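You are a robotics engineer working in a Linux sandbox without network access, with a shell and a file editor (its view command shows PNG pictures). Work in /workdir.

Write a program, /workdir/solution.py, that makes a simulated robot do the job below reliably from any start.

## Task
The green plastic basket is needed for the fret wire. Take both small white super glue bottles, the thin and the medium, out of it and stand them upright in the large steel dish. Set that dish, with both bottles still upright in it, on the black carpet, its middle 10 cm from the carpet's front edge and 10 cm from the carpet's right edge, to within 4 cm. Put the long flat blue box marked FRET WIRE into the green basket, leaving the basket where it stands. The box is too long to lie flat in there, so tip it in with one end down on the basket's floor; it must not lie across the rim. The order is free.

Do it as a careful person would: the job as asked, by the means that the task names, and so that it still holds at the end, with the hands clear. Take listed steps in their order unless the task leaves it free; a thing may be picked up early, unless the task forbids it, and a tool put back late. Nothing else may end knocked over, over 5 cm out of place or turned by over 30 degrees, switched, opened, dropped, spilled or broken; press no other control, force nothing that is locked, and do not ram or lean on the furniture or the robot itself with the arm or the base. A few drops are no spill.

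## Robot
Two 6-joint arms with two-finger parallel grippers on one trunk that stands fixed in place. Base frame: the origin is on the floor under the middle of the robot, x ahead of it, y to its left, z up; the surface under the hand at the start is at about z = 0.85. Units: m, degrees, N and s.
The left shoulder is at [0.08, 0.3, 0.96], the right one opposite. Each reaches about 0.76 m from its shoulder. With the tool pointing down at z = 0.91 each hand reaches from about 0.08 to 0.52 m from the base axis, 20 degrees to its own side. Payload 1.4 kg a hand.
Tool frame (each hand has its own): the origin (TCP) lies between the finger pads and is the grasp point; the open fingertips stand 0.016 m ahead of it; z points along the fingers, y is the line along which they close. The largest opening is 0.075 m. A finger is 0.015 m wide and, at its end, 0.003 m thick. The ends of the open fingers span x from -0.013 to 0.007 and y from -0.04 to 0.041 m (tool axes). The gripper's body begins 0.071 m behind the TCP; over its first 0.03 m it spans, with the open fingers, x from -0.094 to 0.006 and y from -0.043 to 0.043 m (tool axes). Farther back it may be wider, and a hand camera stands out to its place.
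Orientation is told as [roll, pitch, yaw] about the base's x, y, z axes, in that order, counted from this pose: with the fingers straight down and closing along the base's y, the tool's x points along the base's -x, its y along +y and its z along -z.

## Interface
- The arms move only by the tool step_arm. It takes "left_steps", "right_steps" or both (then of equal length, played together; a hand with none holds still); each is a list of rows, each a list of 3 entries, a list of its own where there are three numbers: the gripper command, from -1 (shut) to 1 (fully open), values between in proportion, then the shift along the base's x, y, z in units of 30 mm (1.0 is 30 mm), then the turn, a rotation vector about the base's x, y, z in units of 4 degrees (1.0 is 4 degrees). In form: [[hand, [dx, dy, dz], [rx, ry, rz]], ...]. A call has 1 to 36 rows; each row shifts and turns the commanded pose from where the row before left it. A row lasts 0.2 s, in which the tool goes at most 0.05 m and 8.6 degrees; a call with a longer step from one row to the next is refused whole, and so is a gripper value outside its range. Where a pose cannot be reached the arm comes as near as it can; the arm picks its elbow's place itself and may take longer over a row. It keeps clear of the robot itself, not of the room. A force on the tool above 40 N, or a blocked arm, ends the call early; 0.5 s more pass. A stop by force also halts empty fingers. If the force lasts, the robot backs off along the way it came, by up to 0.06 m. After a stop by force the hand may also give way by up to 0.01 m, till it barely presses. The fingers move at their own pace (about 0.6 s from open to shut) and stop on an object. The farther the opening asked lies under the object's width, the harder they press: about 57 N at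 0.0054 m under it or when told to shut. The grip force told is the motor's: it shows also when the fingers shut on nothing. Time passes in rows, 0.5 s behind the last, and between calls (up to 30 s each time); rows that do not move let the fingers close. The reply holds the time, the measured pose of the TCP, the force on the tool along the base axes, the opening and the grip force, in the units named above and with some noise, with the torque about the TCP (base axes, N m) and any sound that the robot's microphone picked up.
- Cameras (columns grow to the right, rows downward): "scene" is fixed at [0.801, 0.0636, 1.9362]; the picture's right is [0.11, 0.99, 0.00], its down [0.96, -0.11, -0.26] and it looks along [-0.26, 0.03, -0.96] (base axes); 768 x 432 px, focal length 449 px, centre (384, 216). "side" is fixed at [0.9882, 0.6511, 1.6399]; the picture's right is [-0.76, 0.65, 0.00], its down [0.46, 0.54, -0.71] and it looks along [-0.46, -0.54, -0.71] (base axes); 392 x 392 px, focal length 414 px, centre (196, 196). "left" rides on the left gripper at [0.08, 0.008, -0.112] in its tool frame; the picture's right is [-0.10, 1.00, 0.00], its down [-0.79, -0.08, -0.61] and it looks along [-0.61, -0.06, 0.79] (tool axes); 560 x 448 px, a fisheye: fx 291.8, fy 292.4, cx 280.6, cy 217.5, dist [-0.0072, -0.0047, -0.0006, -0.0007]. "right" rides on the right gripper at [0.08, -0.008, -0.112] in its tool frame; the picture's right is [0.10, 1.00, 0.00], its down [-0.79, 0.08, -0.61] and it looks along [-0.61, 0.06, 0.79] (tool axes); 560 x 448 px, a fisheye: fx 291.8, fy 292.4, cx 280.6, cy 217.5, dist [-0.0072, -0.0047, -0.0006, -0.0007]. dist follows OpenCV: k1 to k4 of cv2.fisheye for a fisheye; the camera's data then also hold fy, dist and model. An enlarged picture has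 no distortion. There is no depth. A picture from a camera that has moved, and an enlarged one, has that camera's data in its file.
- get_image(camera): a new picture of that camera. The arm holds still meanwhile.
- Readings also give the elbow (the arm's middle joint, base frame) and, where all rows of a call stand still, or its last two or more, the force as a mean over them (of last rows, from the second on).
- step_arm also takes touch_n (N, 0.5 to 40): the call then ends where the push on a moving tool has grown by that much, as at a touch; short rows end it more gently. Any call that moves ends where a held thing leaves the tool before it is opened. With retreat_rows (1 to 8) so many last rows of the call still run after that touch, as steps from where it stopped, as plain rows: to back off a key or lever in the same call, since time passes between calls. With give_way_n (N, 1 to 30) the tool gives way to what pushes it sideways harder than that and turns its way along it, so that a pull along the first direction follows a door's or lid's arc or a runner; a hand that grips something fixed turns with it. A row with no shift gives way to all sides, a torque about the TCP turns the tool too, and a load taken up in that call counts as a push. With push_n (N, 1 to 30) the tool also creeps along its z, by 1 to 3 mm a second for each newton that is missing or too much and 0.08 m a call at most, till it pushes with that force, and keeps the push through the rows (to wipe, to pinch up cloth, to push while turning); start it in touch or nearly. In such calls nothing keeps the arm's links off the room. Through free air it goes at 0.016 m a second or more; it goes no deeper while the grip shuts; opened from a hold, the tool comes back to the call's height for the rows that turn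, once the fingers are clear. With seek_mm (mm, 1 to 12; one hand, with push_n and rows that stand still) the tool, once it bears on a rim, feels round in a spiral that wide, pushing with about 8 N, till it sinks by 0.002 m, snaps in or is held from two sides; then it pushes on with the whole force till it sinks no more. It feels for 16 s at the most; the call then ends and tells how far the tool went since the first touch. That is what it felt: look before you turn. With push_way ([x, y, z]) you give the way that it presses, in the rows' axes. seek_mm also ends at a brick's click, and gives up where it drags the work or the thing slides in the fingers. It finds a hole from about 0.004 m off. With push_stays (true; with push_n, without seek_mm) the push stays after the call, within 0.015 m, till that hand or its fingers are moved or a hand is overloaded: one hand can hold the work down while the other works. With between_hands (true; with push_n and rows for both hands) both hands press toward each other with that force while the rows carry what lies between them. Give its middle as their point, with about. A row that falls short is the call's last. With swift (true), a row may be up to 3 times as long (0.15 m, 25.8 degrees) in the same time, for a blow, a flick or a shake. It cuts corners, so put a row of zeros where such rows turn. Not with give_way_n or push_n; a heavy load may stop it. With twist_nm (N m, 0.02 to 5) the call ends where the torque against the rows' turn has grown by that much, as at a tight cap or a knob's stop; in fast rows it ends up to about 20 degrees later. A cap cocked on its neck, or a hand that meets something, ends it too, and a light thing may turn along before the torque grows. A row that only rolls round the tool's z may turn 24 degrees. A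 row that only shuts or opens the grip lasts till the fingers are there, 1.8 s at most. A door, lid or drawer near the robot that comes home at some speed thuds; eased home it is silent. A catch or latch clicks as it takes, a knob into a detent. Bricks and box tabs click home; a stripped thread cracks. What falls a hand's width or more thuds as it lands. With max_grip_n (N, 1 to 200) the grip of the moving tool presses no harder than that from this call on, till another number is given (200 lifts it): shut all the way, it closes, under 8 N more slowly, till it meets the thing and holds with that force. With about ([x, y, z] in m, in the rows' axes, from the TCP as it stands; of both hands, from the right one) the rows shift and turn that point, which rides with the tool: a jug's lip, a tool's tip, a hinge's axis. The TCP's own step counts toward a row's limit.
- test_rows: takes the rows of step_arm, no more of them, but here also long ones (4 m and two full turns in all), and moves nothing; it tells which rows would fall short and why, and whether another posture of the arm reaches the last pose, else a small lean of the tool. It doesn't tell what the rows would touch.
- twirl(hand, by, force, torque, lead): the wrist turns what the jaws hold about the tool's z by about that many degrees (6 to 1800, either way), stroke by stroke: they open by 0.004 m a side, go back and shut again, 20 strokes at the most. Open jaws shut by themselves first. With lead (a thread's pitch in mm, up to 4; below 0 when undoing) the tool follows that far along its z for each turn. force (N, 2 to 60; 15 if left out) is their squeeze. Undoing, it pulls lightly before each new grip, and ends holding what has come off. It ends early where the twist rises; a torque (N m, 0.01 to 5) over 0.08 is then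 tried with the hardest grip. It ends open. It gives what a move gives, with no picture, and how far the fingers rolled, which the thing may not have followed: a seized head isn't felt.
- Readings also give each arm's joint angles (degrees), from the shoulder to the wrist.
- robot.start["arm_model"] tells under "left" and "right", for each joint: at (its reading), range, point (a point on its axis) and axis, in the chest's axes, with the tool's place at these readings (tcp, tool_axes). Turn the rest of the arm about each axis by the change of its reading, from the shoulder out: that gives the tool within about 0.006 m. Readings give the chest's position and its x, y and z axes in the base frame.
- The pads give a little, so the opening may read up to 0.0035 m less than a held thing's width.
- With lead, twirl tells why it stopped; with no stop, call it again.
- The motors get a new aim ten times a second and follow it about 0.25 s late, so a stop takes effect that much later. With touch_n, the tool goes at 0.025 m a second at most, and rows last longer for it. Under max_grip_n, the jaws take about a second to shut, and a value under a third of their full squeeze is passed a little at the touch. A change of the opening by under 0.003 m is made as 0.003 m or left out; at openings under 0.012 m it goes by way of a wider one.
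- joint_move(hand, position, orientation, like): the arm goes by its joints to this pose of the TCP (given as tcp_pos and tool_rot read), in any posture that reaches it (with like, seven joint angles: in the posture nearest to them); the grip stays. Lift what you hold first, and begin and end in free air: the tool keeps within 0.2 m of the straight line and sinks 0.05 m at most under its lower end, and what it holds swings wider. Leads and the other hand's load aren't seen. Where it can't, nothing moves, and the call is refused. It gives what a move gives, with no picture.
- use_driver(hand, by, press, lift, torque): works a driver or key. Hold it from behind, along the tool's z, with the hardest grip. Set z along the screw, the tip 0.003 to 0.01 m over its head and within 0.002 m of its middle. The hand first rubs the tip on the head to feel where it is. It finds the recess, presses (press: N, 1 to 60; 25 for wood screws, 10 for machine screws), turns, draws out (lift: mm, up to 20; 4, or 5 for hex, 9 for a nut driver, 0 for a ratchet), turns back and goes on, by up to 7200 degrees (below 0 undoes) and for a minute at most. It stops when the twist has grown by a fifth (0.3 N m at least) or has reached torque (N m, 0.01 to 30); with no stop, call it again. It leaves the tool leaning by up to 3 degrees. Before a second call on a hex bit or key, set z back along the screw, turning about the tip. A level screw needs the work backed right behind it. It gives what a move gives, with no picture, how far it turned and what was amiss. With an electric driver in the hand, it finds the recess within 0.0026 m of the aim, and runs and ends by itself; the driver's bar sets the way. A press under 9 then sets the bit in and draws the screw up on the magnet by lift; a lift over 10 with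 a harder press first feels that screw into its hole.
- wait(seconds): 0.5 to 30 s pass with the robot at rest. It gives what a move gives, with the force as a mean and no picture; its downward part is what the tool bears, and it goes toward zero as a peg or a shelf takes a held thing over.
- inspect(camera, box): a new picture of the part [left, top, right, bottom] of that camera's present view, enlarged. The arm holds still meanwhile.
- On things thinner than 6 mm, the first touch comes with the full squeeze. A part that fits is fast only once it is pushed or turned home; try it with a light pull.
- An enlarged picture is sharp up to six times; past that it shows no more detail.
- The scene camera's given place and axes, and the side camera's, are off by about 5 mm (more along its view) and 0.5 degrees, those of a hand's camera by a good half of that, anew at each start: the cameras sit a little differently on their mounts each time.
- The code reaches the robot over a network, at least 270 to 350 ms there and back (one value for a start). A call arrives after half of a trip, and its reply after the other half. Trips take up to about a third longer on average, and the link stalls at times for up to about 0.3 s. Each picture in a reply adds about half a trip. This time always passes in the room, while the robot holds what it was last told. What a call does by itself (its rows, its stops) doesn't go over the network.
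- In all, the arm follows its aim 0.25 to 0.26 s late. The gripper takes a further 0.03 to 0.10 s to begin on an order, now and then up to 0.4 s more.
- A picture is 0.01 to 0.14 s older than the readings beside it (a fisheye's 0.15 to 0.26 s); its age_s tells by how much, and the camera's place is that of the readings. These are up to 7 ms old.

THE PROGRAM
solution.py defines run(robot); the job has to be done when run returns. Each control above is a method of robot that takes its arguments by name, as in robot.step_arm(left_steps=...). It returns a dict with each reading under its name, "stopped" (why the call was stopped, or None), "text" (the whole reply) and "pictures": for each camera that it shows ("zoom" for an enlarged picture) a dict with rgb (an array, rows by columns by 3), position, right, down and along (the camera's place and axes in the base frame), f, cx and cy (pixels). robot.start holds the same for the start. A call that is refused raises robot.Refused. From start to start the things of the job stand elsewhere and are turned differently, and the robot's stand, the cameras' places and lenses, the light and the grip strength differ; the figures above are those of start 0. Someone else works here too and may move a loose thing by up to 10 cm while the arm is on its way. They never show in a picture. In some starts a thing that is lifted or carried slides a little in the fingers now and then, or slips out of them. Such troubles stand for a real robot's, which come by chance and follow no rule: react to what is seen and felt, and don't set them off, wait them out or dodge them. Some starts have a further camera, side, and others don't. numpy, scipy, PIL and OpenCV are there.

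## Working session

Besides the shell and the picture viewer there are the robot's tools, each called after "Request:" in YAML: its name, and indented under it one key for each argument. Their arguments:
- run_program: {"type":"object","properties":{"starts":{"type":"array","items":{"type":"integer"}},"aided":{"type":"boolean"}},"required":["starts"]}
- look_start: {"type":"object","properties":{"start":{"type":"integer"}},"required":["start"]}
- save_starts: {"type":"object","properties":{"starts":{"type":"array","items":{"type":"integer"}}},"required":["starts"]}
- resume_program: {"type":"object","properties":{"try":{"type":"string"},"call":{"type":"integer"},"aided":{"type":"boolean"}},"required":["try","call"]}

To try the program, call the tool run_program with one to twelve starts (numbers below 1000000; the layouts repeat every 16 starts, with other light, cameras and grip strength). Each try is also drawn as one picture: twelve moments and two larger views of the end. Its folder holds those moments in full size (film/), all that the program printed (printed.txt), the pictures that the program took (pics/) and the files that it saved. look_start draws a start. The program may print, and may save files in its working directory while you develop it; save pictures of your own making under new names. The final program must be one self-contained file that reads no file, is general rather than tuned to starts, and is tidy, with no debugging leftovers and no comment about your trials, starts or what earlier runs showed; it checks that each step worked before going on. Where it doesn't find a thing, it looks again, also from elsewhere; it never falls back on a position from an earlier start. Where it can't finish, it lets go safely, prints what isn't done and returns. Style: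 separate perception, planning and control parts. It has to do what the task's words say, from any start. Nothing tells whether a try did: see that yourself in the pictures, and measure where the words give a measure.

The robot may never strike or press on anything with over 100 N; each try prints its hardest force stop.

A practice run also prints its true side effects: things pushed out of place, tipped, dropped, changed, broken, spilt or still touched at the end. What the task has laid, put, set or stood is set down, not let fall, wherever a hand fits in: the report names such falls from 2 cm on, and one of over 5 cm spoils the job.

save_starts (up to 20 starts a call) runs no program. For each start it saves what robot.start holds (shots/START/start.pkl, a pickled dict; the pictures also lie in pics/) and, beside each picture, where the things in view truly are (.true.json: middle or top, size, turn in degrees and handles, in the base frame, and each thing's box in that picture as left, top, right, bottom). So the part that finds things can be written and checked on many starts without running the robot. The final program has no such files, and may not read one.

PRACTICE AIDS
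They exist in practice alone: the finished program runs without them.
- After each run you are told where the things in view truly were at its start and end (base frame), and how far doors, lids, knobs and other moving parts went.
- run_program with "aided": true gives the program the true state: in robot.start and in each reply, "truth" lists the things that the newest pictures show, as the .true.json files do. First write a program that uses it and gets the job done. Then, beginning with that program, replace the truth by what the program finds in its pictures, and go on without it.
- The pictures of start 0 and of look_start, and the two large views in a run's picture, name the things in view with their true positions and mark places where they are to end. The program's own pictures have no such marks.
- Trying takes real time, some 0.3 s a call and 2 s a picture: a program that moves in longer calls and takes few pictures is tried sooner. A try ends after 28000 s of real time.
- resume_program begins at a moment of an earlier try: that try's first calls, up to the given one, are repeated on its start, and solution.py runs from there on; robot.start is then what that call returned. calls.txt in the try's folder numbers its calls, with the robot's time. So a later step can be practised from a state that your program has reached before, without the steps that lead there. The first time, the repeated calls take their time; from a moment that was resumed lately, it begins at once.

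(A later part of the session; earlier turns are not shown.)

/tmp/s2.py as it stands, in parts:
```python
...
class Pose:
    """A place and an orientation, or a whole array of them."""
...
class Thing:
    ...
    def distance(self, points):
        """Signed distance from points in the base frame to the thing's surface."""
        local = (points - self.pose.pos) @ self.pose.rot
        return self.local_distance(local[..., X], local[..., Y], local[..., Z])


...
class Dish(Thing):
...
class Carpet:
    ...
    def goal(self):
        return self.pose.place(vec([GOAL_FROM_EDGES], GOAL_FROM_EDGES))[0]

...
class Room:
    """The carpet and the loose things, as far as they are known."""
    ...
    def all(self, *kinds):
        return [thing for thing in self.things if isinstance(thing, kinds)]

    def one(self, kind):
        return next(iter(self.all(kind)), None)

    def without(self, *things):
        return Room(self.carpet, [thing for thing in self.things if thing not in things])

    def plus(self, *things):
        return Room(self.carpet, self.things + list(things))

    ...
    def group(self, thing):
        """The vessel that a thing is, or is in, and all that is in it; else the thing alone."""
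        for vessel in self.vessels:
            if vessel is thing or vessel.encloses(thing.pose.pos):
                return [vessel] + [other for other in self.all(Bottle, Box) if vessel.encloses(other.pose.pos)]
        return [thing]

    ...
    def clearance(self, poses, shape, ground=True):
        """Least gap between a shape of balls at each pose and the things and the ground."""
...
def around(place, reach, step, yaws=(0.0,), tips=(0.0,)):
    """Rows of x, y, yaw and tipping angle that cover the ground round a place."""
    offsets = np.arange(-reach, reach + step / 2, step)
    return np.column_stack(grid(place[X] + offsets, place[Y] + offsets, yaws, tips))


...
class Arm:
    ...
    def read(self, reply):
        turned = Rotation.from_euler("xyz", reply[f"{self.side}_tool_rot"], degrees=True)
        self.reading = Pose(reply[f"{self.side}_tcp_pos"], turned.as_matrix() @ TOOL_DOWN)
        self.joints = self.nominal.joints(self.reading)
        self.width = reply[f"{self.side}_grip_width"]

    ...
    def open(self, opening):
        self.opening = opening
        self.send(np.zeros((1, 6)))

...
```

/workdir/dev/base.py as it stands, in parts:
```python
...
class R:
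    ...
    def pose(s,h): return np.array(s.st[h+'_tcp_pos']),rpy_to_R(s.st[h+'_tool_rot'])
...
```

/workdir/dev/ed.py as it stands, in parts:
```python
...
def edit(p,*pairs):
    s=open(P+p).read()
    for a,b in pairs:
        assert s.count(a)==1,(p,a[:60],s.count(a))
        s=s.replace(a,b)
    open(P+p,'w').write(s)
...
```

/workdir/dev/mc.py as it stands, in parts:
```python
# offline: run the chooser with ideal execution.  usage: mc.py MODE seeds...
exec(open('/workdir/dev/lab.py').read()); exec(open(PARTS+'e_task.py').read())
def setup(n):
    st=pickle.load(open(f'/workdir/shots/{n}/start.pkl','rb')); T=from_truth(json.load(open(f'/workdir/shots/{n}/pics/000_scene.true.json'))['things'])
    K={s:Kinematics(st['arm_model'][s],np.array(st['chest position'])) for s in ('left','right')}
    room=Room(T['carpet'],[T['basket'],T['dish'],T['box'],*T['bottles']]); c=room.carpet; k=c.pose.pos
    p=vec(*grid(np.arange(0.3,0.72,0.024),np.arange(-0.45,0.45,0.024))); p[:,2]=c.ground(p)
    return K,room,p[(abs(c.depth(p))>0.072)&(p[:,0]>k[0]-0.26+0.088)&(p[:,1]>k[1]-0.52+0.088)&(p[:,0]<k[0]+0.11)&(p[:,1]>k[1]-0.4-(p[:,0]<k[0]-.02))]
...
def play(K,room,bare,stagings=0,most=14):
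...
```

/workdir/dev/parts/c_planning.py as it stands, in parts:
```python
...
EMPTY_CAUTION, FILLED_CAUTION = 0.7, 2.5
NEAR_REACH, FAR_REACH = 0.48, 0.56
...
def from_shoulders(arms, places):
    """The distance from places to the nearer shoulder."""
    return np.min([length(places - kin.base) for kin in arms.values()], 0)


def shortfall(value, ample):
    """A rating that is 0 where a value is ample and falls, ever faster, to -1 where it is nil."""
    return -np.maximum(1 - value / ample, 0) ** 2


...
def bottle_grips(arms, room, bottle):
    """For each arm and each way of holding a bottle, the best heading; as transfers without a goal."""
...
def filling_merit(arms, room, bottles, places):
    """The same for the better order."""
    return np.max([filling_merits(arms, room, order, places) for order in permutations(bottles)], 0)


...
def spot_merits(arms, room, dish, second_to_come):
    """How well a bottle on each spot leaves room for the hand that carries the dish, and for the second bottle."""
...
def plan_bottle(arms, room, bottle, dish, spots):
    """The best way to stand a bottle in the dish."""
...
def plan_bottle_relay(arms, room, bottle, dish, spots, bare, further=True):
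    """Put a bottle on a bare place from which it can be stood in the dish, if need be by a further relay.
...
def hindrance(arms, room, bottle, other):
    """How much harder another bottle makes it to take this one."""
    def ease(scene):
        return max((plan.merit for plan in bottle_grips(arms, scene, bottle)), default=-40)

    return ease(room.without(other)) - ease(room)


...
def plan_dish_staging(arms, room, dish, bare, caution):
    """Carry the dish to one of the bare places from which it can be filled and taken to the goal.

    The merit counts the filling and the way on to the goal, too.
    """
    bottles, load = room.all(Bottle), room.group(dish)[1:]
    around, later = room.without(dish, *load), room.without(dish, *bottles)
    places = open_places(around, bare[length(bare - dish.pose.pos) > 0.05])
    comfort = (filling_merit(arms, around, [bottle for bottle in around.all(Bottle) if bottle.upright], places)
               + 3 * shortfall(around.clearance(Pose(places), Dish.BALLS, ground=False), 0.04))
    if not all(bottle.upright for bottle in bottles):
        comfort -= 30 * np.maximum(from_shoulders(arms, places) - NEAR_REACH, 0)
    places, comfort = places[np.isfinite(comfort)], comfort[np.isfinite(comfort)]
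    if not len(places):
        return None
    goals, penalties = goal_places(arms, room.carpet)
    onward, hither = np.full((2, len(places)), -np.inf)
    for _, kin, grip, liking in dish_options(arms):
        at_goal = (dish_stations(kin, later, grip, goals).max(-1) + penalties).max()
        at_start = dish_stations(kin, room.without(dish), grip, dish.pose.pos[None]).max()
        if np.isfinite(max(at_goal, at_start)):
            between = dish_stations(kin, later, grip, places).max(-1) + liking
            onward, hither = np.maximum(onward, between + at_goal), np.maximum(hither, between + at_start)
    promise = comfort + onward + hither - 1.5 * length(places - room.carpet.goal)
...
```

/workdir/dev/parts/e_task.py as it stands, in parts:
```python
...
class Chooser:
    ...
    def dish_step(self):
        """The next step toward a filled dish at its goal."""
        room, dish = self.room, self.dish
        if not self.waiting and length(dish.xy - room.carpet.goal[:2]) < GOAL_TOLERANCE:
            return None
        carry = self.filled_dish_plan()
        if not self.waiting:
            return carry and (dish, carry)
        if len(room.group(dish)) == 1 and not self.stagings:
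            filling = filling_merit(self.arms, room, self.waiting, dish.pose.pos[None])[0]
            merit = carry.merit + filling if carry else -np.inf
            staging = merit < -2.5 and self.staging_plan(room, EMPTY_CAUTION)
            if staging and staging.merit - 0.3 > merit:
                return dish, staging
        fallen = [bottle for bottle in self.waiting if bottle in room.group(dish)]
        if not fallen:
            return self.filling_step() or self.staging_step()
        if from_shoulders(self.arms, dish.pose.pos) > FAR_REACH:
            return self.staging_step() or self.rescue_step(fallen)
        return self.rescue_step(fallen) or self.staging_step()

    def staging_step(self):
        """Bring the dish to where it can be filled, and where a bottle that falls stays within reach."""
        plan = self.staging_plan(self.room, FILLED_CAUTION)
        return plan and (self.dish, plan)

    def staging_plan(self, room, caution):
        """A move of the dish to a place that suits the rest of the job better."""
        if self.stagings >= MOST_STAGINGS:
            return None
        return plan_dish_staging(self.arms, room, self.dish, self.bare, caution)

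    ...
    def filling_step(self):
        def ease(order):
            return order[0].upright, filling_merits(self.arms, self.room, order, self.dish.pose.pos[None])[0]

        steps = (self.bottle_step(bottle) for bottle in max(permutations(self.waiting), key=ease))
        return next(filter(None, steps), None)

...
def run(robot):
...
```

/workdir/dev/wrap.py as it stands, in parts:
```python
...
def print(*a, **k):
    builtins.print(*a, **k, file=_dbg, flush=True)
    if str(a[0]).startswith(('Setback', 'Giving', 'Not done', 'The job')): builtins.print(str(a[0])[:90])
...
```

View /workdir/runs/044_start219/film.png

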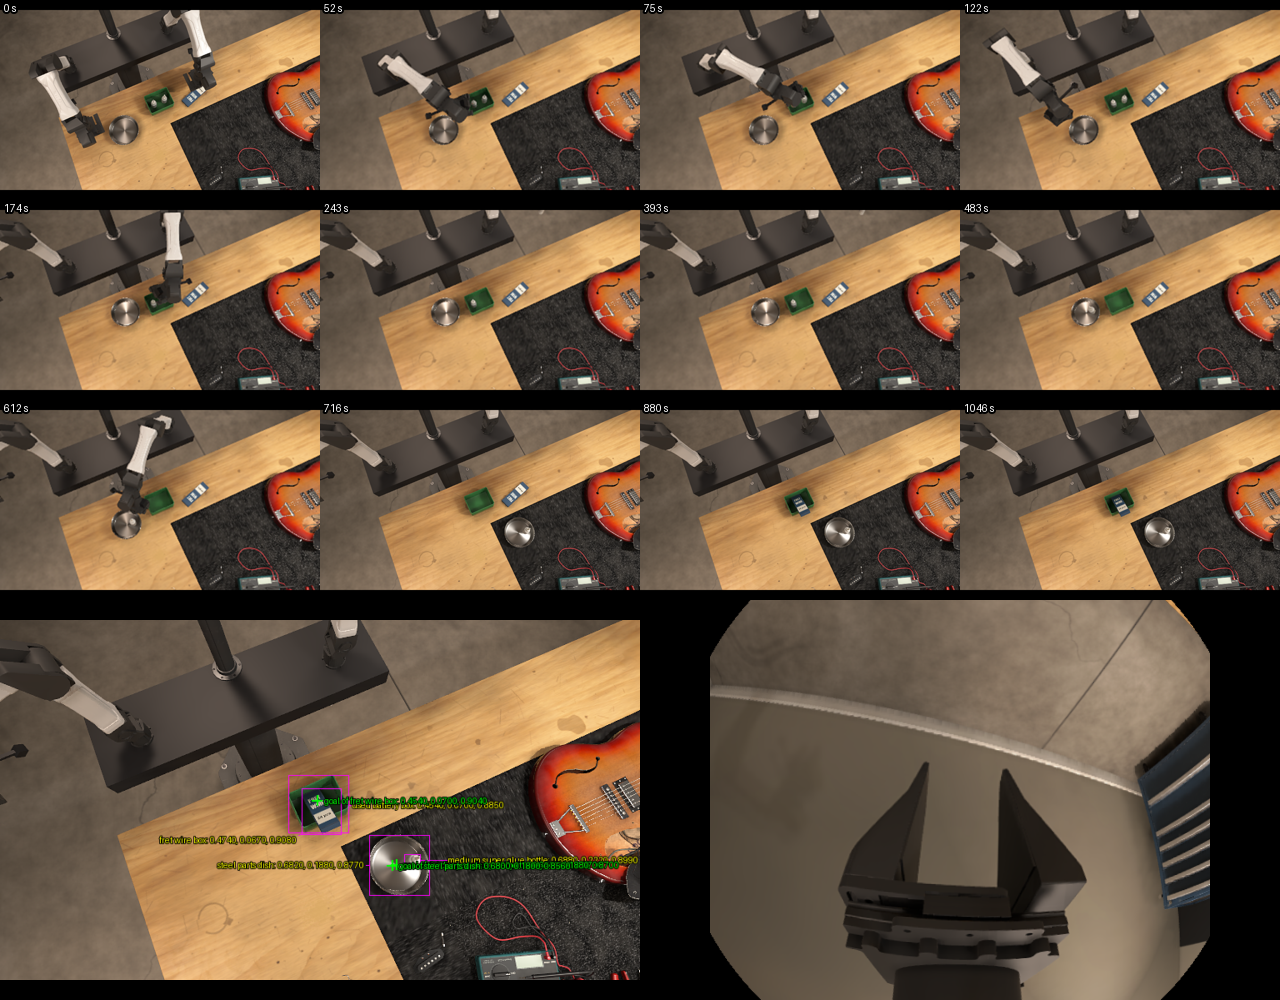

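```bash
cd /workdir; grep -v "^   align" runs/044_start212/debug.txt | cut -c1-250 | sed -n 1,70p; ls runs/044_start212/pics | wc -l; cat dev/wrap.py | head -90
```

```text
SURVEY call 8 bas[0.458 0.082] dis[ 0.495 -0.194] box[0.466 0.394] bot[0.459 0.052] bot[0.459 0.112] goal [0.688 0.232]
PLAN dish right merit -2.79 open 0.036 tilt 25 [  8.  10. 105.  41.  -7. -69.] -> [ 0.408 -0.112  0.85 ] t0 [ 28.  -2. 117.  44. -14. -88.] top 0.872 cpu 27
   width 0.0032
   borne at -0.0041
SURVEY call 46 bas[0.458 0.082] dis[ 0.414 -0.109] box[0.466 0.394] bot[0.459 0.052] bot[0.459 0.112] goal [0.688 0.232]
PLAN bottle left merit -0.78 open 0.043 tilt 30 [-19.  30.  72.  67. -28. -65.] -> [ 0.419 -0.081  0.864] t0 [-44.  40.  54.  60. -15. -27.]  cpu 35
   width 0.0268
   STOP imitated slip of bottle call 57
Setback: the left arm stopped (imitated): the held thing left the tool.
SURVEY call 71 bas[0.458 0.083] dis[ 0.414 -0.109] box[0.466 0.394] bot[0.459 0.053] bot[ 0.489 -0.046]t82 goal [0.688 0.232]
PLAN bottle left merit -0.40 open 0.043 tilt 30 [-28.  30.  72.  56. -21. -41.] -> [ 0.409 -0.081  0.864] t0 [-46.  37.  60.  55.  -9. -17.]  cpu 77
   width 0.0278
   STOP imitated slip of bottle call 81
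Setback: the left arm stopped (imitated): the held thing left the tool.
SURVEY call 95 bas[0.458 0.082] dis[ 0.414 -0.109] box[0.466 0.394] bot[0.458 0.049] bot[ 0.49  -0.047]t90 goal [0.688 0.232]
PLAN bottle left merit -0.91 open 0.043 tilt 45 [-22.  32.  73.  57. -42. -64.] -> [ 0.409 -0.081  0.864] t0 [-46.  25.  85.  26.  -6.  -6.]  cpu 120
   width 0.0278
   borne at 0.0032
SURVEY call 129 bas[0.458 0.082] dis[ 0.414 -0.109] box[0.466 0.394] bot[ 0.415 -0.086] bot[ 0.489 -0.046]t82 goal [0.688 0.232]
PLAN bottle right merit -15.95 open 0.043 tilt 24 [ 38.  32.  74.  55. -15. -63.] -> [ 0.409 -0.138  0.864] t0 [ -1.  32.  94.  63.  60. -80.]  cpu 159
   width 0.0331
Setback: the fingers missed the bottle.
SURVEY call 157 bas[0.458 0.082] dis[ 0.409 -0.105] box[0.466 0.394] bot[ 0.416 -0.082] bot[ 0.49  -0.046]t82 goal [0.688 0.232]
PLAN bottle right merit -15.25 open 0.043 tilt 32 [ 43.  36.  68.  61. -29. -63.] -> [ 0.404 -0.134  0.864] t0 [  2.  22. 101.  54.  50. -94.]  cpu 196
   width 0.0331
Setback: the fingers missed the bottle.
SURVEY call 183 bas[0.464 0.101] dis[ 0.409 -0.103] box[0.466 0.394] bot[ 0.416 -0.079] bot[ 0.492 -0.045]t83 goal [0.688 0.232]
PLAN bottle left merit -13.90 open 0.043 tilt 34 [-39.  31.  79.  34.   0.  20.] -> [ 0.394 -0.128  0.864] t0 [ -70.   51.   54.   62.   50. -103.]  cpu 236
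   width 0.0313
Setback: the fingers missed the bottle.
SURVEY call 214 bas[0.464 0.11 ] dis[ 0.41  -0.102] box[0.466 0.394] bot[ 0.417 -0.078] bot[ 0.492 -0.051]t90 goal [0.688 0.232]
PLAN bottle left merit -17.68 open 0.037 tilt 53 [-39.  27. 100.  -1.  -0.  27.] -> [ 0.415 -0.131  0.864] t0 [ -66.   49.   55.   59.   38. -112.]  cpu 273
   width 0.0266
   borne at 0.0125
SURVEY call 258 bas[0.466 0.119] dis[ 0.404 -0.106] box[0.466 0.394] bot[ 0.44  -0.147]t78 bot[ 0.411 -0.074]t78 goal [0.688 0.232]
PLAN bottle right merit -1.19 open 0.043 tilt 48 [ 20.   3. 117.  22.  32.  34.] -> [ 0.456 -0.28   0.85 ] t0 [ 23.  21.  93.  61. -30.  98.]  cpu 315
   width 0.0278
   borne at -0.0011
SURVEY call 293 bas[0.466 0.119] dis[ 0.404 -0.106] box[0.466 0.394] bot[ 0.463 -0.278] bot[ 0.44  -0.147]t78 goal [0.688 0.232]
PLAN bottle left merit -5.47 open 0.037 tilt 45 [-49.  31.  84.  19.  -5. -62.] -> [ 0.399 -0.134  0.864] t0 [ -70.   48.   59.   53.   48. -107.]  cpu 355
   width 0.0271
   borne at 0.0030
SURVEY call 329 bas[0.466 0.119] dis[ 0.404 -0.106] box[0.466 0.394] bot[ 0.404 -0.137] bot[ 0.463 -0.278] goal [0.688 0.232]
PLAN bottle right merit -0.00 open 0.043 tilt 30 [ 4. 12. 99. 38.  0. -2.] -> [ 0.399 -0.077  0.864] t0 [ 37.  13.  93.  44. -10. -19.]  cpu 385
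   width 0.0278
   borne at -0.0026
SURVEY call 358 bas[0.466 0.119] dis[ 0.404 -0.106] box[0.466 0.394] bot[ 0.404 -0.137] bot[ 0.4   -0.073] goal [0.688 0.232]
PLAN dish left merit -1.25 open 0.036 tilt 25 [-63.  36.  67.  52.  11. -27.] -> [0.688 0.232 0.856] t0 [ -7.  48.  45.  64. -12. -79.] top 0.878 cpu 391
   width 0.0037
   borne at -0.0042
SURVEY call 397 bas[0.466 0.119] dis[0.694 0.231] box[0.466 0.394] bot[0.695 0.2  ] bot[0.692 0.264] goal [0.688 0.232]
PLAN box left merit -0.72 open 0.075 tilt 5 [14. 31. 76. 69.  6. 69.] -> [0.464 0.095 0.901] t36 [-13.  31.  73.  70. -29. 102.]  cpu 396
   borne at 0.0046
   width 0.0488
   grip [-0.7 -1.6  3.4] -0.4 q 0.81
   borne at -0.0033
SURVEY call 435 bas[0.466 0.119] dis[0.694 0.231] box[0.466 0.104]t29 bot[0.695 0.2  ] bot[0.692 0.264] goal [0.688 0.232]
The job is done.
296


# ---------------- dev wrapper ----------------
import pickle, time, sys, builtins
np.set_printoptions(precision=3, suppress=True, linewidth=200)
LOG = []
_dbg = open('debug.txt', 'w'); _steps = open('steps.txt', 'w')
def print(*a, **k):
    builtins.print(*a, **k, file=_dbg, flush=True)
    if str(a[0]).startswith(('Setback', 'Giving', 'Not done', 'The job')): builtins.print(str(a[0])[:90])
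BAL = {}
def _brief(truth):
    return ' | '.join(f"{t['name'][:4]} {t['centre']} y{t['yaw']:.0f} t{t['tilt']}" for t in truth or [] if 'centre' in t and any(n in t['name'] for n in ('glue bottle', 'steel', 'battery box', 'fret'))).replace(', ', ' ')
class Spy:
    def __init__(s, robot): s.r = robot; s.start = robot.start; s.Refused = robot.Refused; s.tag = ''; s.n = 0; s.last = None
    def step_arm(s, **k):
        s.n += 1; r = s.r.step_arm(**k); side = 'left' if 'left_steps' in k else 'right'; s.last = r.get('truth')
        f = sys._getframe(1); names = []
        while f and f.f_code.co_name not in ('work', 'run'):
            if f.f_code.co_name not in ('send', '_send2', 'follow', 'trace', 'g', 'glide'): names.append(f.f_code.co_name)
            f = f.f_back
        builtins.print(s.n, side[0], '<'.join(names[:3]), len(k[side + '_steps']), 't%.0f' % r['time_s'], np.array(r[side + '_tcp_pos']), 'w%.4f' % r[side + '_grip_width'], 'F', np.array(r[side + '_force']).round(0), (r['stopped'] or '')[:70], '#', _brief(s.last), file=_steps, flush=True)
        if 'out of reach' in r['text']: print('   REACH call', s.n, '<'.join(names[:3]), [l for l in r['text'].splitlines() if 'out of reach' in l][0][:200])
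        if r['stopped']: print('   STOP call', s.n, '<'.join(names[:3]), r['stopped'][:75], 'w', r[side + '_grip_width'])
        return r
    def keep(s, reply, name, **k):
        p = dict(reply['pictures'][name]); p['rgb'] = cv2.imencode('.png', p['rgb'])[1]
        LOG.append(dict(tag=s.tag, camera=name, pic=p, truth=reply.get('truth'), call=s.n, **k)); return reply
    def get_image(s, camera): s.n += 1; return s.keep(s.r.get_image(camera=camera), camera)
    def inspect(s, camera, box): s.n += 1; return s.keep(s.r.inspect(camera=camera, box=box), 'zoom')
    def truth(s, tag):
        if s.last: print('   TRUE', tag, _brief(s.last))
def _wrap(cls, name, before=None, after=None):
    f = getattr(cls, name) if cls else globals()[name]
    def g(*a, **k):
        if before: before(*a, **k)
        r = f(*a, **k)
        if after: after(r, *a, **k)
        return r
    setattr(cls, name, g) if cls else globals().__setitem__(name, g)
def _told(r, job):
    print('SURVEY call', SPY.n, ' '.join('%s%s%s' % (t.NAME[:3], t.xy, '' if t.pose.rot[2, 2] > .999 else 't%.0f' % np.degrees(np.arccos(t.pose.rot[2, 2]))) for t in job.room.things), 'goal', job.room.carpet.goal[:2])
    LOG.append(dict(tag='room', camera='', bare=job.bare, errors=job.calibration.values, things=[(type(t).__name__, np.array(t.pose.pos), np.array(t.pose.rot)) for t in job.room.things + [job.room.carpet]]))
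    for e in LOG[::-1]:
        if e['camera'] == 'scene':
            if e['truth']: print('   TRUE', _brief(e['truth']))
            break
def _plan(step, job):
    if not step: return
    thing, plan = step; a = plan.start @ plan.grip; b = plan.goal @ plan.grip; k = job.arms[plan.side].kin
    print('PLAN', thing.NAME, plan.side, 'merit %.2f' % plan.merit, 'open', plan.opening, 'tilt %.0f' % np.degrees(np.arccos(-a.rot[2, 2])), np.degrees(k.joints(a)).round(), '->', plan.goal.pos, 't%.0f' % np.degrees(np.arccos(min(1, plan.goal.rot[2, 2]))), np.degrees(k.joints(b)).round(), '' if plan.route is None else 'top %.3f' % plan.route.pos[:, 2].max(), 'cpu %.0f' % time.process_time())
_seen = {}
def _measured(r, view, reading, expected, spread, things, vessels): _seen.update(r=r, d=expected.nudge_to(r[0]), spread=spread)
def _aligned(r, job, arm, target, *a, **k):
    e = arm.reading.nudge_to(_seen['r'][0])
    print('   align', target.NAME, 'ok' if r else 'NO', (e[:3] * 1000).round(), np.degrees(e[3:]).round(1), 'change %.1f' % (1000 * length(_seen['d'][:3])), 'q %.2f' % _seen['r'][1], 'left %.1f' % (1000 * length(arm.tool.pos - _seen['r'][0].pos)))
    LOG[-1].update(tag='align ' + target.NAME, reading=(np.array(arm.reading.pos), np.array(arm.reading.rot)), width=arm.width, side=arm.side, ok=r,
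                   error=(e[:3], e[3:]), things=[(type(t).__name__, np.array(t.pose.pos), np.array(t.pose.rot)) for t in job.room.things])
def _gripped(r, view, reading, kind, grip):
    d = grip.inverse().nudge_to(r[0].inverse()); print('   grip', (d[:3] * 1000).round(1), np.degrees(d[4]).round(1), 'q %.2f' % r[1])
_wrap(Job, 'survey', lambda j: setattr(SPY, 'tag', 'survey'), _told)
_wrap(Job, 'work', lambda j: BAL.update(j.eyes.balances))
_wrap(Job, 'choose', None, _plan)
_wrap(Job, 'sees', None, _aligned)
_wrap(None, 'measure_hand', None, _measured)
_wrap(None, 'measure_grip', None, _gripped)
_wrap(Eyes, 'confirms', None, lambda r, *a: print('   confirms', r))
_wrap(Arm, 'shut', None, lambda r, a, f: (print('   width', a.width), SPY.truth('shut')))
_wrap(Arm, 'feel_down', lambda a, *x, **k: a.opening == 0 and SPY.truth('above'), lambda r, a, s, *x, **k: (print('   borne at %.4f' % (a.tool.pos[2] - s.pos[2] + .014)), a.opening == 0 and SPY.truth('down')))
_wrap(Job, 'withdraw', lambda j: SPY.truth('setback'))
_wrap(Job, 'put_back', lambda j, a, *x: print('   PUT BACK', repr(sys.exc_info()[1])[:80], a.width))
CMD = []; _cmd = {}
_send = Arm.send
def _send2(arm, steps, **k):
    c = _cmd.get(arm.side, arm.reading); before = arm.nominal.joints(c)
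    for row in steps: c = c.nudged(row)
    _cmd[arm.side] = c
    try: _send(arm, steps, **k)
    except Setback:
        _cmd[arm.side] = arm.reading; CMD.append(None); raise
    CMD.append(dict(n=SPY.n, side=arm.side, cmd=arm.nominal.joints(c), before=before, joints=arm.joints, lead=arm.lead, width=arm.width, opening=arm.opening, pos=np.array(arm.reading.pos), cpos=np.array(c.pos)))
Arm.send = _send2
_run = run
def run(robot):
    global SPY
    SPY = Spy(robot)
    try: _run(SPY)
    finally:
        pickle.dump(CMD, open('cmd.pkl', 'wb'))
        LOG.append(dict(tag='end', camera='', balances=BAL))
```

```bash
cd /workdir; ls runs/044_start212; cat dev/lab.py | head -40; cat dev/t30.py | head -30
```

```text
calls.txt
cmd.pkl
debug.txt
film
film.png
log.pkl
pics
printed.txt
solution.py
steps.txt
import os; PARTS='/workdir/dev/'+os.environ.get('PARTS','parts')+'/'
import sys,pickle,glob,time,json
sys.path.insert(0,'/workdir/dev')
from cam import sheet
exec(''.join(open(PARTS+p).read() for p in ('a_common.py','b_perception.py','b2_finding.py','c_planning.py')))
np.set_printoptions(precision=3,suppress=True,linewidth=200)
def each(pat): return ((d.split('/')[-1],pickle.load(open(d+'/log.pkl','rb'))) for d in sorted(glob.glob('/workdir/runs/'+pat)) if glob.glob(d+'/log.pkl'))
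def logs(pat): return list(each(pat))
def from_truth(truth):
    out={'bottles':[]}
    for t in truth:
        n=t['name']
        if n=='black bench carpet': out['carpet']=Carpet(Pose(np.array(t['top'])+[-0.16,-0.22,0]))
        if 'centre' not in t or 'foot_top_z' not in t: continue
        pose=Pose([*t['centre'][:2],t['foot_top_z'][0]],turn(Z,t['yaw']*DEG))
        if 'super glue' in n: out['bottles'].append(Bottle(pose)); th=out['bottles'][-1]
        elif n=='steel parts dish': th=out['dish']=Dish(pose)
        elif n=='used battery box': th=out['basket']=Basket(pose)
        elif n=='fret wire box': th=out['box']=Box(pose@Pose(rot=turn(Z,np.pi/2)))
        else: continue
        th.tilt=t['tilt']; th.centre=np.array(t['centre'])
    return out
def paint(img,tr,col=(255,0,255),nl=0):
    for p,n,w,b in zip(tr.pixels,tr.normals,tr.weights,tr.bounding):
        if w>1e-5 and abs(p)<3000:
            cv2.circle(img,(int(p.real*16),int(p.imag*16)),16,col if b else (0,255,255),-1,cv2.LINE_AA,4)
            if nl and b: cv2.line(img,(int(p.real),int(p.imag)),(int((p+nl*n).real),int((p+nl*n).imag)),col,1)
    return img
class Replay:
    """fake robot for one logged survey"""
    def __init__(s,first,over,zooms): s.start={'pictures':{'scene':first}}; s.over=over; s.zooms=zooms; s.n=0
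    def get_image(s,camera): return {'pictures':{'scene':s.over}}
    def inspect(s,camera,box):
        s.n+=1; p=s.over; c=np.array([(box[0]+box[2])/2,(box[1]+box[3])/2])
        d=p['along']+(c[0]-p['cx'])/p['f']*np.array(p['right'])+(c[1]-p['cy'])/p['f']*np.array(p['down'])
        for z in s.zooms:
            zz=d@z['along']; u=np.array([z['cx']+z['f']*(d@z['right'])/zz,z['cy']+z['f']*(d@z['down'])/zz]); h,w=z['rgb'].shape[:2]
            if length(u-[w/2,h/2])/z['f']<0.04: return {'pictures':{'zoom':z}}
        q=dict(p); S=4; q['rgb']=cv2.resize(p['rgb'][box[1]:box[3],box[0]:box[2]],None,fx=S,fy=S,interpolation=cv2.INTER_CUBIC); q['f']=p['f']*S; q['cx']=(p['cx']-box[0])*S; q['cy']=(p['cy']-box[1])*S
        return {'pictures':{'zoom':q}}
import sys; sys.path.insert(0,'/workdir/dev')
from t29 import *
left={'left':arms['left']}
carpet.pose=Pose([2,2,0.856])
print('yaw  ',' '.join('%5d'%y for y in range(0,181,20)))
for d in (0.40,0.46,0.50,0.54,0.58,0.61,0.64,0.67):
    row=[]
    for yaw in range(0,181,20):
        b=lying(0.08+d,0.3,yaw*DEG); g=bottle_grips(left,Room(carpet,[b]),b); row.append(g[0].merit if g else -99)
    print('%.2f '%d,' '.join('%5.1f'%m for m in row),flush=True)
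```

```bash
cd /workdir; cat dev/parts/a_common.py
```

```text
"""Move two glue bottles from a basket into a dish, set the dish on the carpet and
tip the fret wire box into the basket.

The file has five parts: geometry, perception, planning, control and the job itself.
Lengths are in metres and angles in radians unless a name says otherwise.
"""
from contextlib import suppress
from copy import copy
from dataclasses import dataclass, replace
from itertools import permutations
from typing import Callable

import cv2
import numpy as np
from scipy import ndimage
from scipy.spatial.transform import Rotation

# ======================================================================================
# Geometry: poses and the shapes of the things and of the hand
# ======================================================================================

BENCH_Z = 0.85
CARPET_THICKNESS = 0.006
GOAL_FROM_EDGES = 0.10
UP = np.array([0.0, 0.0, 1.0])
TOOL_DOWN = np.diag([-1.0, 1.0, -1.0])
FULL_OPENING = 0.075
DEG = np.pi / 180
X, Y, Z = 0, 1, 2


def turn(axis, angle):
    """Rotation matrices about one of the coordinate axes."""
    angle = np.asarray(angle, float)
    i, j = (axis + 1) % 3, (axis + 2) % 3
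    rot = np.zeros(angle.shape + (3, 3))
    rot[..., axis, axis] = 1
    rot[..., i, i] = rot[..., j, j] = np.cos(angle)
    rot[..., j, i] = np.sin(angle)
    rot[..., i, j] = -np.sin(angle)
    return rot


def spin(vector):
    """The rotation matrix of a rotation vector."""
    return Rotation.from_rotvec(vector).as_matrix()


def spin_of(rot):
    """The rotation vector of a rotation matrix."""
    return Rotation.from_matrix(rot).as_rotvec()


def vec(x, y, z=0.0):
    """Stack coordinates, which may be arrays, into points."""
    return np.stack(np.broadcast_arrays(x, y, z), -1).astype(float)


def length(vectors):
    return np.linalg.norm(vectors, axis=-1)


def wrapped(angle, period=2 * np.pi):
    return (angle + period / 2) % period - period / 2


class Pose:
    """A place and an orientation, or a whole array of them."""

    def __init__(self, pos=(0.0, 0.0, 0.0), rot=np.eye(3)):
        pos, rot = np.asarray(pos, float), np.asarray(rot, float)
        shape = np.broadcast_shapes(pos.shape[:-1], rot.shape[:-2])
        self.pos = np.broadcast_to(pos, shape + (3,))
        self.rot = np.broadcast_to(rot, shape + (3, 3))

    def __getitem__(self, index):
        return Pose(self.pos[index], self.rot[index])

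    def __matmul__(self, other):
        return Pose(self.pos + (self.rot @ other.pos[..., None])[..., 0], self.rot @ other.rot)

    def inverse(self):
        back = np.swapaxes(self.rot, -1, -2)
        return Pose(-(back @ self.pos[..., None])[..., 0], back)

    def place(self, points):
        """Points given in this frame, told in the outer frame."""
        return points @ np.swapaxes(self.rot, -1, -2) + self.pos[..., None, :]

    def shifted(self, by):
        return Pose(self.pos + by, self.rot)

    def backed(self, distance):
        """Drawn back along its own z axis."""
        return self.shifted(-distance * self.rot[..., Z])

    def raised(self, distance):
        """Moved as nearly upward as it can without leaving its own x-z plane."""
        way = UP - self.rot[..., Y] * self.rot[..., Z, Y, None]
        return self.shifted(distance * way / (length(way)[..., None] + 1e-9))

    def nudged(self, by):
        """Shifted by the first three numbers, and turned about its own origin by the last three."""
        return Pose(self.pos + by[..., :3], spin(by[..., 3:]) @ self.rot)

    def nudge_to(self, other):
        return np.concatenate([other.pos - self.pos, spin_of(other.rot @ np.swapaxes(self.rot, -1, -2))], -1)

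    @property
    def yaw(self):
        return np.arctan2(self.rot[..., Y, X], self.rot[..., X, X])


def line(*stops):
    """Closely spaced poses along straight lines through the given poses."""
    pos, rot = [stops[0].pos[None]], [stops[0].rot[None]]
    for a, b in zip(stops, stops[1:]):
        step = a.nudge_to(b)
        count = int(max(length(step[:3]) / 0.008, length(step[3:]) / (3 * DEG))) + 1
        between = a.nudged(np.linspace(0, 1, count + 1)[1:, None] * step)
        pos.append(between.pos)
        rot.append(between.rot)
    return Pose(np.concatenate(pos), np.concatenate(rot))


def both(a, b):
    """Signed distance to the overlap of two regions that meet at right angles."""
    return np.hypot(np.maximum(a, 0), np.maximum(b, 0)) + np.minimum(np.maximum(a, b), 0)


def ring(radius, z, count):
    angle = np.arange(count) * 2 * np.pi / count
    return vec(radius * np.cos(angle), radius * np.sin(angle), z)


def grid(*axes):
    """Every combination of the given values, as one flat array for each axis."""
    return [values.ravel() for values in np.meshgrid(*axes, indexing="ij")]


def balls(points, radius):
    """Rows of x, y, z and radius: the form in which moving shapes are tested."""
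    return np.column_stack([points, np.broadcast_to(radius, len(points))])


@dataclass(eq=False)
class Thing:
    """A loose thing. Its frame lies in the middle of its underside, z up, x lengthwise."""

    pose: Pose

    @property
    def xy(self):
        return self.pose.pos[:2]

    def distance(self, points):
        """Signed distance from points in the base frame to the thing's surface."""
        local = (points - self.pose.pos) @ self.pose.rot
        return self.local_distance(local[..., X], local[..., Y], local[..., Z])


class Basket(Thing):
    NAME = "basket"
    LENGTH, WIDTH, HEIGHT, WALL, FLOOR = 0.13, 0.10, 0.07, 0.003, 0.004

    def encloses(self, points):
        """Whether points lie within the rim, as seen from above."""
        local = (points - self.pose.pos) @ self.pose.rot
        return (abs(local[..., X]) < self.LENGTH / 2) & (abs(local[..., Y]) < self.WIDTH / 2)

    def local_distance(self, x, y, z):
        outside = both(abs(x) - self.LENGTH / 2, abs(y) - self.WIDTH / 2)
        wall = both(abs(outside + self.WALL / 2) - self.WALL / 2, z - self.HEIGHT)
        return np.minimum(wall, both(outside, z - self.FLOOR))


class Dish(Thing):
    NAME = "dish"
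    RIM_RADIUS, FOOT_RADIUS, HEIGHT, WALL, FLOOR = 0.074, 0.064, 0.042, 0.005, 0.014
    LENGTH = 2 * FOOT_RADIUS
    BALLS = np.vstack([balls(ring(RIM_RADIUS - 0.004, HEIGHT - 0.004, 28), 0.004),
                       balls(ring(FOOT_RADIUS - 0.004, 0.004, 20), 0.004)])

    @classmethod
    def wall_radius(cls, z):
        """Radius of the middle of the flared wall."""
        return cls.FOOT_RADIUS + (cls.RIM_RADIUS - cls.FOOT_RADIUS) * z / cls.HEIGHT - cls.WALL / 2

    def encloses(self, points):
        """Whether points lie within the rim, as seen from above."""
        return length(points[..., :2] - self.xy) < self.RIM_RADIUS - 0.002

    def local_distance(self, x, y, z):
        radius = np.hypot(x, y)
        across = abs(radius - self.wall_radius(np.minimum(z, self.HEIGHT))) - self.WALL / 2
        return np.minimum(both(across, z - self.HEIGHT), both(radius - self.FOOT_RADIUS, z - self.FLOOR))


class Bottle(Thing):
    NAME = "bottle"
    LENGTH, HEIGHT = 0.028, 0.112
    STAGES = ((0.014, 0.0, 0.059), (0.0095, 0.059, 0.075), (0.004, 0.075, 0.112))
    BALLS = np.vstack([balls(ring(0.011, 0.003, 8), 0.003),
                       balls(vec(0, 0, [0.014, 0.03, 0.046]), 0.014),
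                       balls(vec(0, 0, [0.066, 0.083, 0.096, 0.108]), [0.0095, 0.005, 0.004, 0.004])])

    @property
    def upright(self):
        return self.pose.rot[Z, Z] > np.cos(10 * DEG)

    def stands_in(self, vessel):
        return self.upright and vessel.encloses(self.pose.pos)

    def local_distance(self, x, y, z):
        radius = np.hypot(x, y)
        return np.min([both(radius - r, np.maximum(low - z, z - high)) for r, low, high in self.STAGES], 0)


class Box(Thing):
    NAME = "box"
    LENGTH, WIDTH, HEIGHT = 0.16, 0.05, 0.014
    BALLS = balls(vec(*grid(np.linspace(-0.077, 0.077, 12), [-0.022, 0, 0.022], [0.003, 0.011])), 0.003)

    @property
    def flat(self):
        return self.pose.rot[Z, Z] > np.cos(4 * DEG)

    @property
    def on_ground(self):
        return self.flat and self.pose.pos[Z] < BENCH_Z + 2 * CARPET_THICKNESS

    def tipped_into(self, basket):
        """Whether one end is down on the basket's floor."""
        ends = self.pose.place(vec([-0.43 * self.LENGTH, 0.43 * self.LENGTH], 0))
        foot = ends[ends[:, Z].argmin()]
        return not self.flat and basket.encloses(foot) and foot[Z] < basket.pose.pos[Z] + 0.02

    def local_distance(self, x, y, z):
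        outside = both(abs(x) - self.LENGTH / 2, abs(y) - self.WIDTH / 2)
        return both(outside, abs(z - self.HEIGHT / 2) - self.HEIGHT / 2)


@dataclass
class Carpet:
    """The carpet's front right corner; x runs back along its right edge, y along its front."""

    pose: Pose

    @property
    def goal(self):
        return self.pose.place(vec([GOAL_FROM_EDGES], GOAL_FROM_EDGES))[0]

    def depth(self, points):
        """How far points lie inside the carpet's edges; negative beside it."""
        local = (points - self.pose.pos) @ self.pose.rot
        return -both(-local[..., X], -local[..., Y])

    def ground(self, points):
        """Height of the bench or the carpet under points."""
        return BENCH_Z + CARPET_THICKNESS * (self.depth(points) > 0)


@dataclass
class Room:
    """The carpet and the loose things, as far as they are known."""

    carpet: Carpet
    things: list

    def all(self, *kinds):
        return [thing for thing in self.things if isinstance(thing, kinds)]

    def one(self, kind):
        return next(iter(self.all(kind)), None)

    def without(self, *things):
        return Room(self.carpet, [thing for thing in self.things if thing not in things])

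    def plus(self, *things):
        return Room(self.carpet, self.things + list(things))

    @property
    def complete(self):
        return [len(self.all(kind)) for kind in (Basket, Dish, Box, Bottle)] == [1, 1, 1, 2]

    @property
    def vessels(self):
        return self.all(Basket, Dish)

    def group(self, thing):
        """The vessel that a thing is, or is in, and all that is in it; else the thing alone."""
        for vessel in self.vessels:
            if vessel is thing or vessel.encloses(thing.pose.pos):
                return [vessel] + [other for other in self.all(Bottle, Box) if vessel.encloses(other.pose.pos)]
        return [thing]

    def floor(self, points):
        """Height of what lies under points: the bench, the carpet or a vessel's floor."""
        height = self.carpet.ground(points)
        for vessel in self.vessels:
            height = np.where(vessel.encloses(points), vessel.pose.pos[Z] + vessel.FLOOR, height)
        return height

    def clearance(self, poses, shape, ground=True):
        """Least gap between a shape of balls at each pose and the things and the ground."""
        points = poses.place(shape[:, :3])
        gap = np.full(points.shape[:-1], 1.0)
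        if ground:
            gap = points[..., Z] - (self.carpet.ground(points) if self.carpet else BENCH_Z)
        for thing in self.things:
            near = (abs(points - thing.pose.pos) < 0.16).all(-1)
            gap[near] = np.minimum(gap[near], thing.distance(points[near]))
        return (gap - shape[:, 3]).min(-1)


class Hand:
    """The gripper's shape in the tool frame; its body is the palm, the wrist, the camera's stalk and the camera."""

    TIP = 0.016
    FRONT_EDGE = 0.007
    BODY = np.vstack([balls(vec(*grid(np.linspace(-0.082, -0.006, 5), np.linspace(-0.033, 0.033, 5), [-0.083])), 0.014),
                      balls(vec(-0.044, 0, [-0.115, -0.145, -0.175, -0.21]), 0.04),
                      balls(vec(np.linspace(0.0, 0.07, 6), 0, np.linspace(-0.135, -0.126, 6)), 0.016),
                      balls(vec([0.088], 0, -0.122), 0.029)])
    BODY_CORNERS = vec(*grid([-0.09, 0.006], [-0.045, 0.045], [-0.071, -0.12]))

    @staticmethod
    def back_edge(from_tip):
        return -0.003 - 0.63 * from_tip - 12 * np.maximum(from_tip - 0.06, 0) ** 2

    @staticmethod
    def thickness(from_tip):
        return 0.003 + 0.18 * from_tip

    @classmethod
    def fingers(cls, opening):
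        rows = []
        for from_tip in (0.0015, 0.008, 0.016, 0.026, 0.037, 0.05, 0.065, 0.082, 0.098):
            radius = cls.thickness(from_tip) / 2
            back, front = cls.back_edge(from_tip) + radius, cls.FRONT_EDGE - radius
            x = np.linspace(back, front, int((front - back) / 0.016) + 2)
            for side in (-1, 1):
                rows.append(balls(vec(x, side * (opening / 2 + radius), cls.TIP - from_tip), radius))
        return np.vstack(rows)

    @classmethod
    def shape(cls, opening):
        return np.vstack([cls.fingers(opening), cls.BODY])
```

```bash
cd /workdir; cat > dev/t33.py <<'E'
# rebuild the room of the n-th survey of a run and look at the choices.  usage: t33.py RUN n
import sys; argv=sys.argv; sys.argv=['x']; __name__='m'
exec(open('/workdir/dev/mc.py').read())
def room_of(run,n):
    L=pickle.load(open(f'/workdir/runs/{run}/log.pkl','rb')); e=[e for e in L if e['tag']=='room'][n]
    T=[globals()[k](Pose(p,r)) for k,p,r in e['things']]
    K,_,_=setup(int(run.split('start')[1])%16)
    return K,Room(T[-1],T[:-1]),e['bare']
if len(argv)>2:
    K,room,bare=room_of(argv[1],int(argv[2])); dish=room.one(Dish)
    print(' '.join('%s%s'%(t.NAME[:3],t.xy)+(' tilt %.0f yaw %.0f'%(np.degrees(np.arccos(t.pose.rot[2,2])),np.degrees(np.arctan2(t.pose.rot[1,2],t.pose.rot[0,2]))) if t.pose.rot[2,2]<.99 else '') for t in room.things),len(bare))
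    for b in room.all(Bottle):
        if not b.upright:
            for name,r in (('all',room),('no dish',room.without(*[t for t in room.group(dish) if t is not b])),('no basket',room.without(room.one(Basket))),('alone',Room(room.carpet,[b]))):
                g=bottle_grips(K,r,b); print('   ',name,len(g),['%s%.1f'%(p.side[0],p.merit) for p in g[:5]])
            spots=spot_merits(K,room,dish,False); d=plan_bottle(K,room,b,dish,spots); r=plan_bottle_relay(K,room,b,dish,spots,bare)
            print('direct',d and d.merit,'relay',r and (r.merit,r.goal.pos,r.goal.rot[2,2]))
    t0=time.time(); print(play(K,room,bare,1),time.time()-t0)
E
OMP_NUM_THREADS=1 python dev/t33.py 044_start212 4
```

```text
bas[0.458 0.082] dis[ 0.414 -0.109] box[0.466 0.394] bot[ 0.415 -0.086] bot[ 0.489 -0.046] tilt 82 yaw 156 245
    all 126 ['r-15.3', 'r-15.9', 'l-15.9', 'l-16.0', 'r-16.0']
    no dish 169 ['r-2.3', 'l-2.3', 'r-2.5', 'l-2.5', 'l-2.6']
    no basket 148 ['l-12.7', 'l-12.8', 'l-13.1', 'l-13.5', 'l-13.5']
    alone 181 ['r-1.0', 'l-1.1', 'r-1.1', 'l-1.3', 'r-1.3']
direct -15.910954477723196 relay (np.float64(-16.706403867651655), array([ 0.576, -0.16 ,  0.85 ]), np.float64(1.0))
(True, ['botR -15.9', 'disL -1.5 top28 over0', 'boxL -0.6']) 8.032170057296753
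```

```bash
cd /workdir; cat > /tmp/e.py <<'E'
exec(open('/workdir/dev/ed.py').read())
edit('c_planning.py',
('''    """How much harder another bottle makes it to take this one."""
    def ease(scene):
        return max((plan.merit for plan in bottle_grips(arms, scene, bottle)), default=-40)

    return ease(room.without(other)) - ease(room)
''','''    """How much harder another thing makes it to take a bottle."""
    def ease(scene):
        return max((plan.merit for plan in bottle_grips(arms, scene, bottle)), default=-40)

    return ease(room.without(other)) - ease(room)
'''),
('''    comfort = (filling_merit(arms, around, [bottle for bottle in around.all(Bottle) if bottle.upright], places)
               + 3 * shortfall(around.clearance(Pose(places), Dish.BALLS, ground=False), 0.04))
    if not all(bottle.upright for bottle in bottles):
        comfort -= 30 * np.maximum(from_shoulders(arms, places) - NEAR_REACH, 0)
''','''    comfort = (filling_merit(arms, around, [bottle for bottle in around.all(Bottle) if bottle.upright], places)
               + 3 * shortfall(around.clearance(Pose(places), Dish.BALLS, ground=False), 0.04))
    for fallen in (bottle for bottle in bottles if not bottle.upright):
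        if fallen in load:
            comfort -= 30 * np.maximum(from_shoulders(arms, places) - NEAR_REACH, 0)
        else:
            comfort += 12 * shortfall(fallen.distance(places) - Dish.RIM_RADIUS, 0.1)
'''))
edit('e_task.py',
('''            return self.filling_step() or self.staging_step()
''','''            return self.clearing_step() or self.filling_step() or self.staging_step()
'''),
('''    def staging_plan(self, room, caution):
''','''    def clearing_step(self):
        """Move the dish off if it is in the way of taking up a bottle that lies beside it."""
        for bottle in self.waiting:
            harm = 0 if bottle.upright else hindrance(self.arms, self.room, bottle, self.dish)
            plan = harm > 6 and self.staging_plan(self.room, FILLED_CAUTION)
            if plan:
                staged = Dish(plan.goal)
                if hindrance(self.arms, self.room.without(*self.room.group(self.dish)).plus(staged), bottle, staged) < 2:
                    return self.dish, plan
        return None

    def staging_plan(self, room, caution):
'''))
E
python /tmp/e.py; (OMP_NUM_THREADS=1 python dev/t33.py 044_start212 4 | tail -1 > /tmp/a.txt & OMP_NUM_THREADS=1 python dev/t33.py 044_start212 2 | tail -1 > /tmp/b.txt; wait); cat /tmp/a.txt /tmp/b.txt
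```

```text
(True, ['disL>(0.62 0.06) -2.1 top22 over0 31s', 'botR -4.3', 'disL -0.8 top28 over0', 'boxL -0.6']) 36.68865513801575
(True, ['disL -2.7 top35 over0 38s', 'botL -10.2', 'botR>(0.53 -0.14) -3.8', 'botL -0.7', 'boxL -0.6']) 49.51436257362366
```

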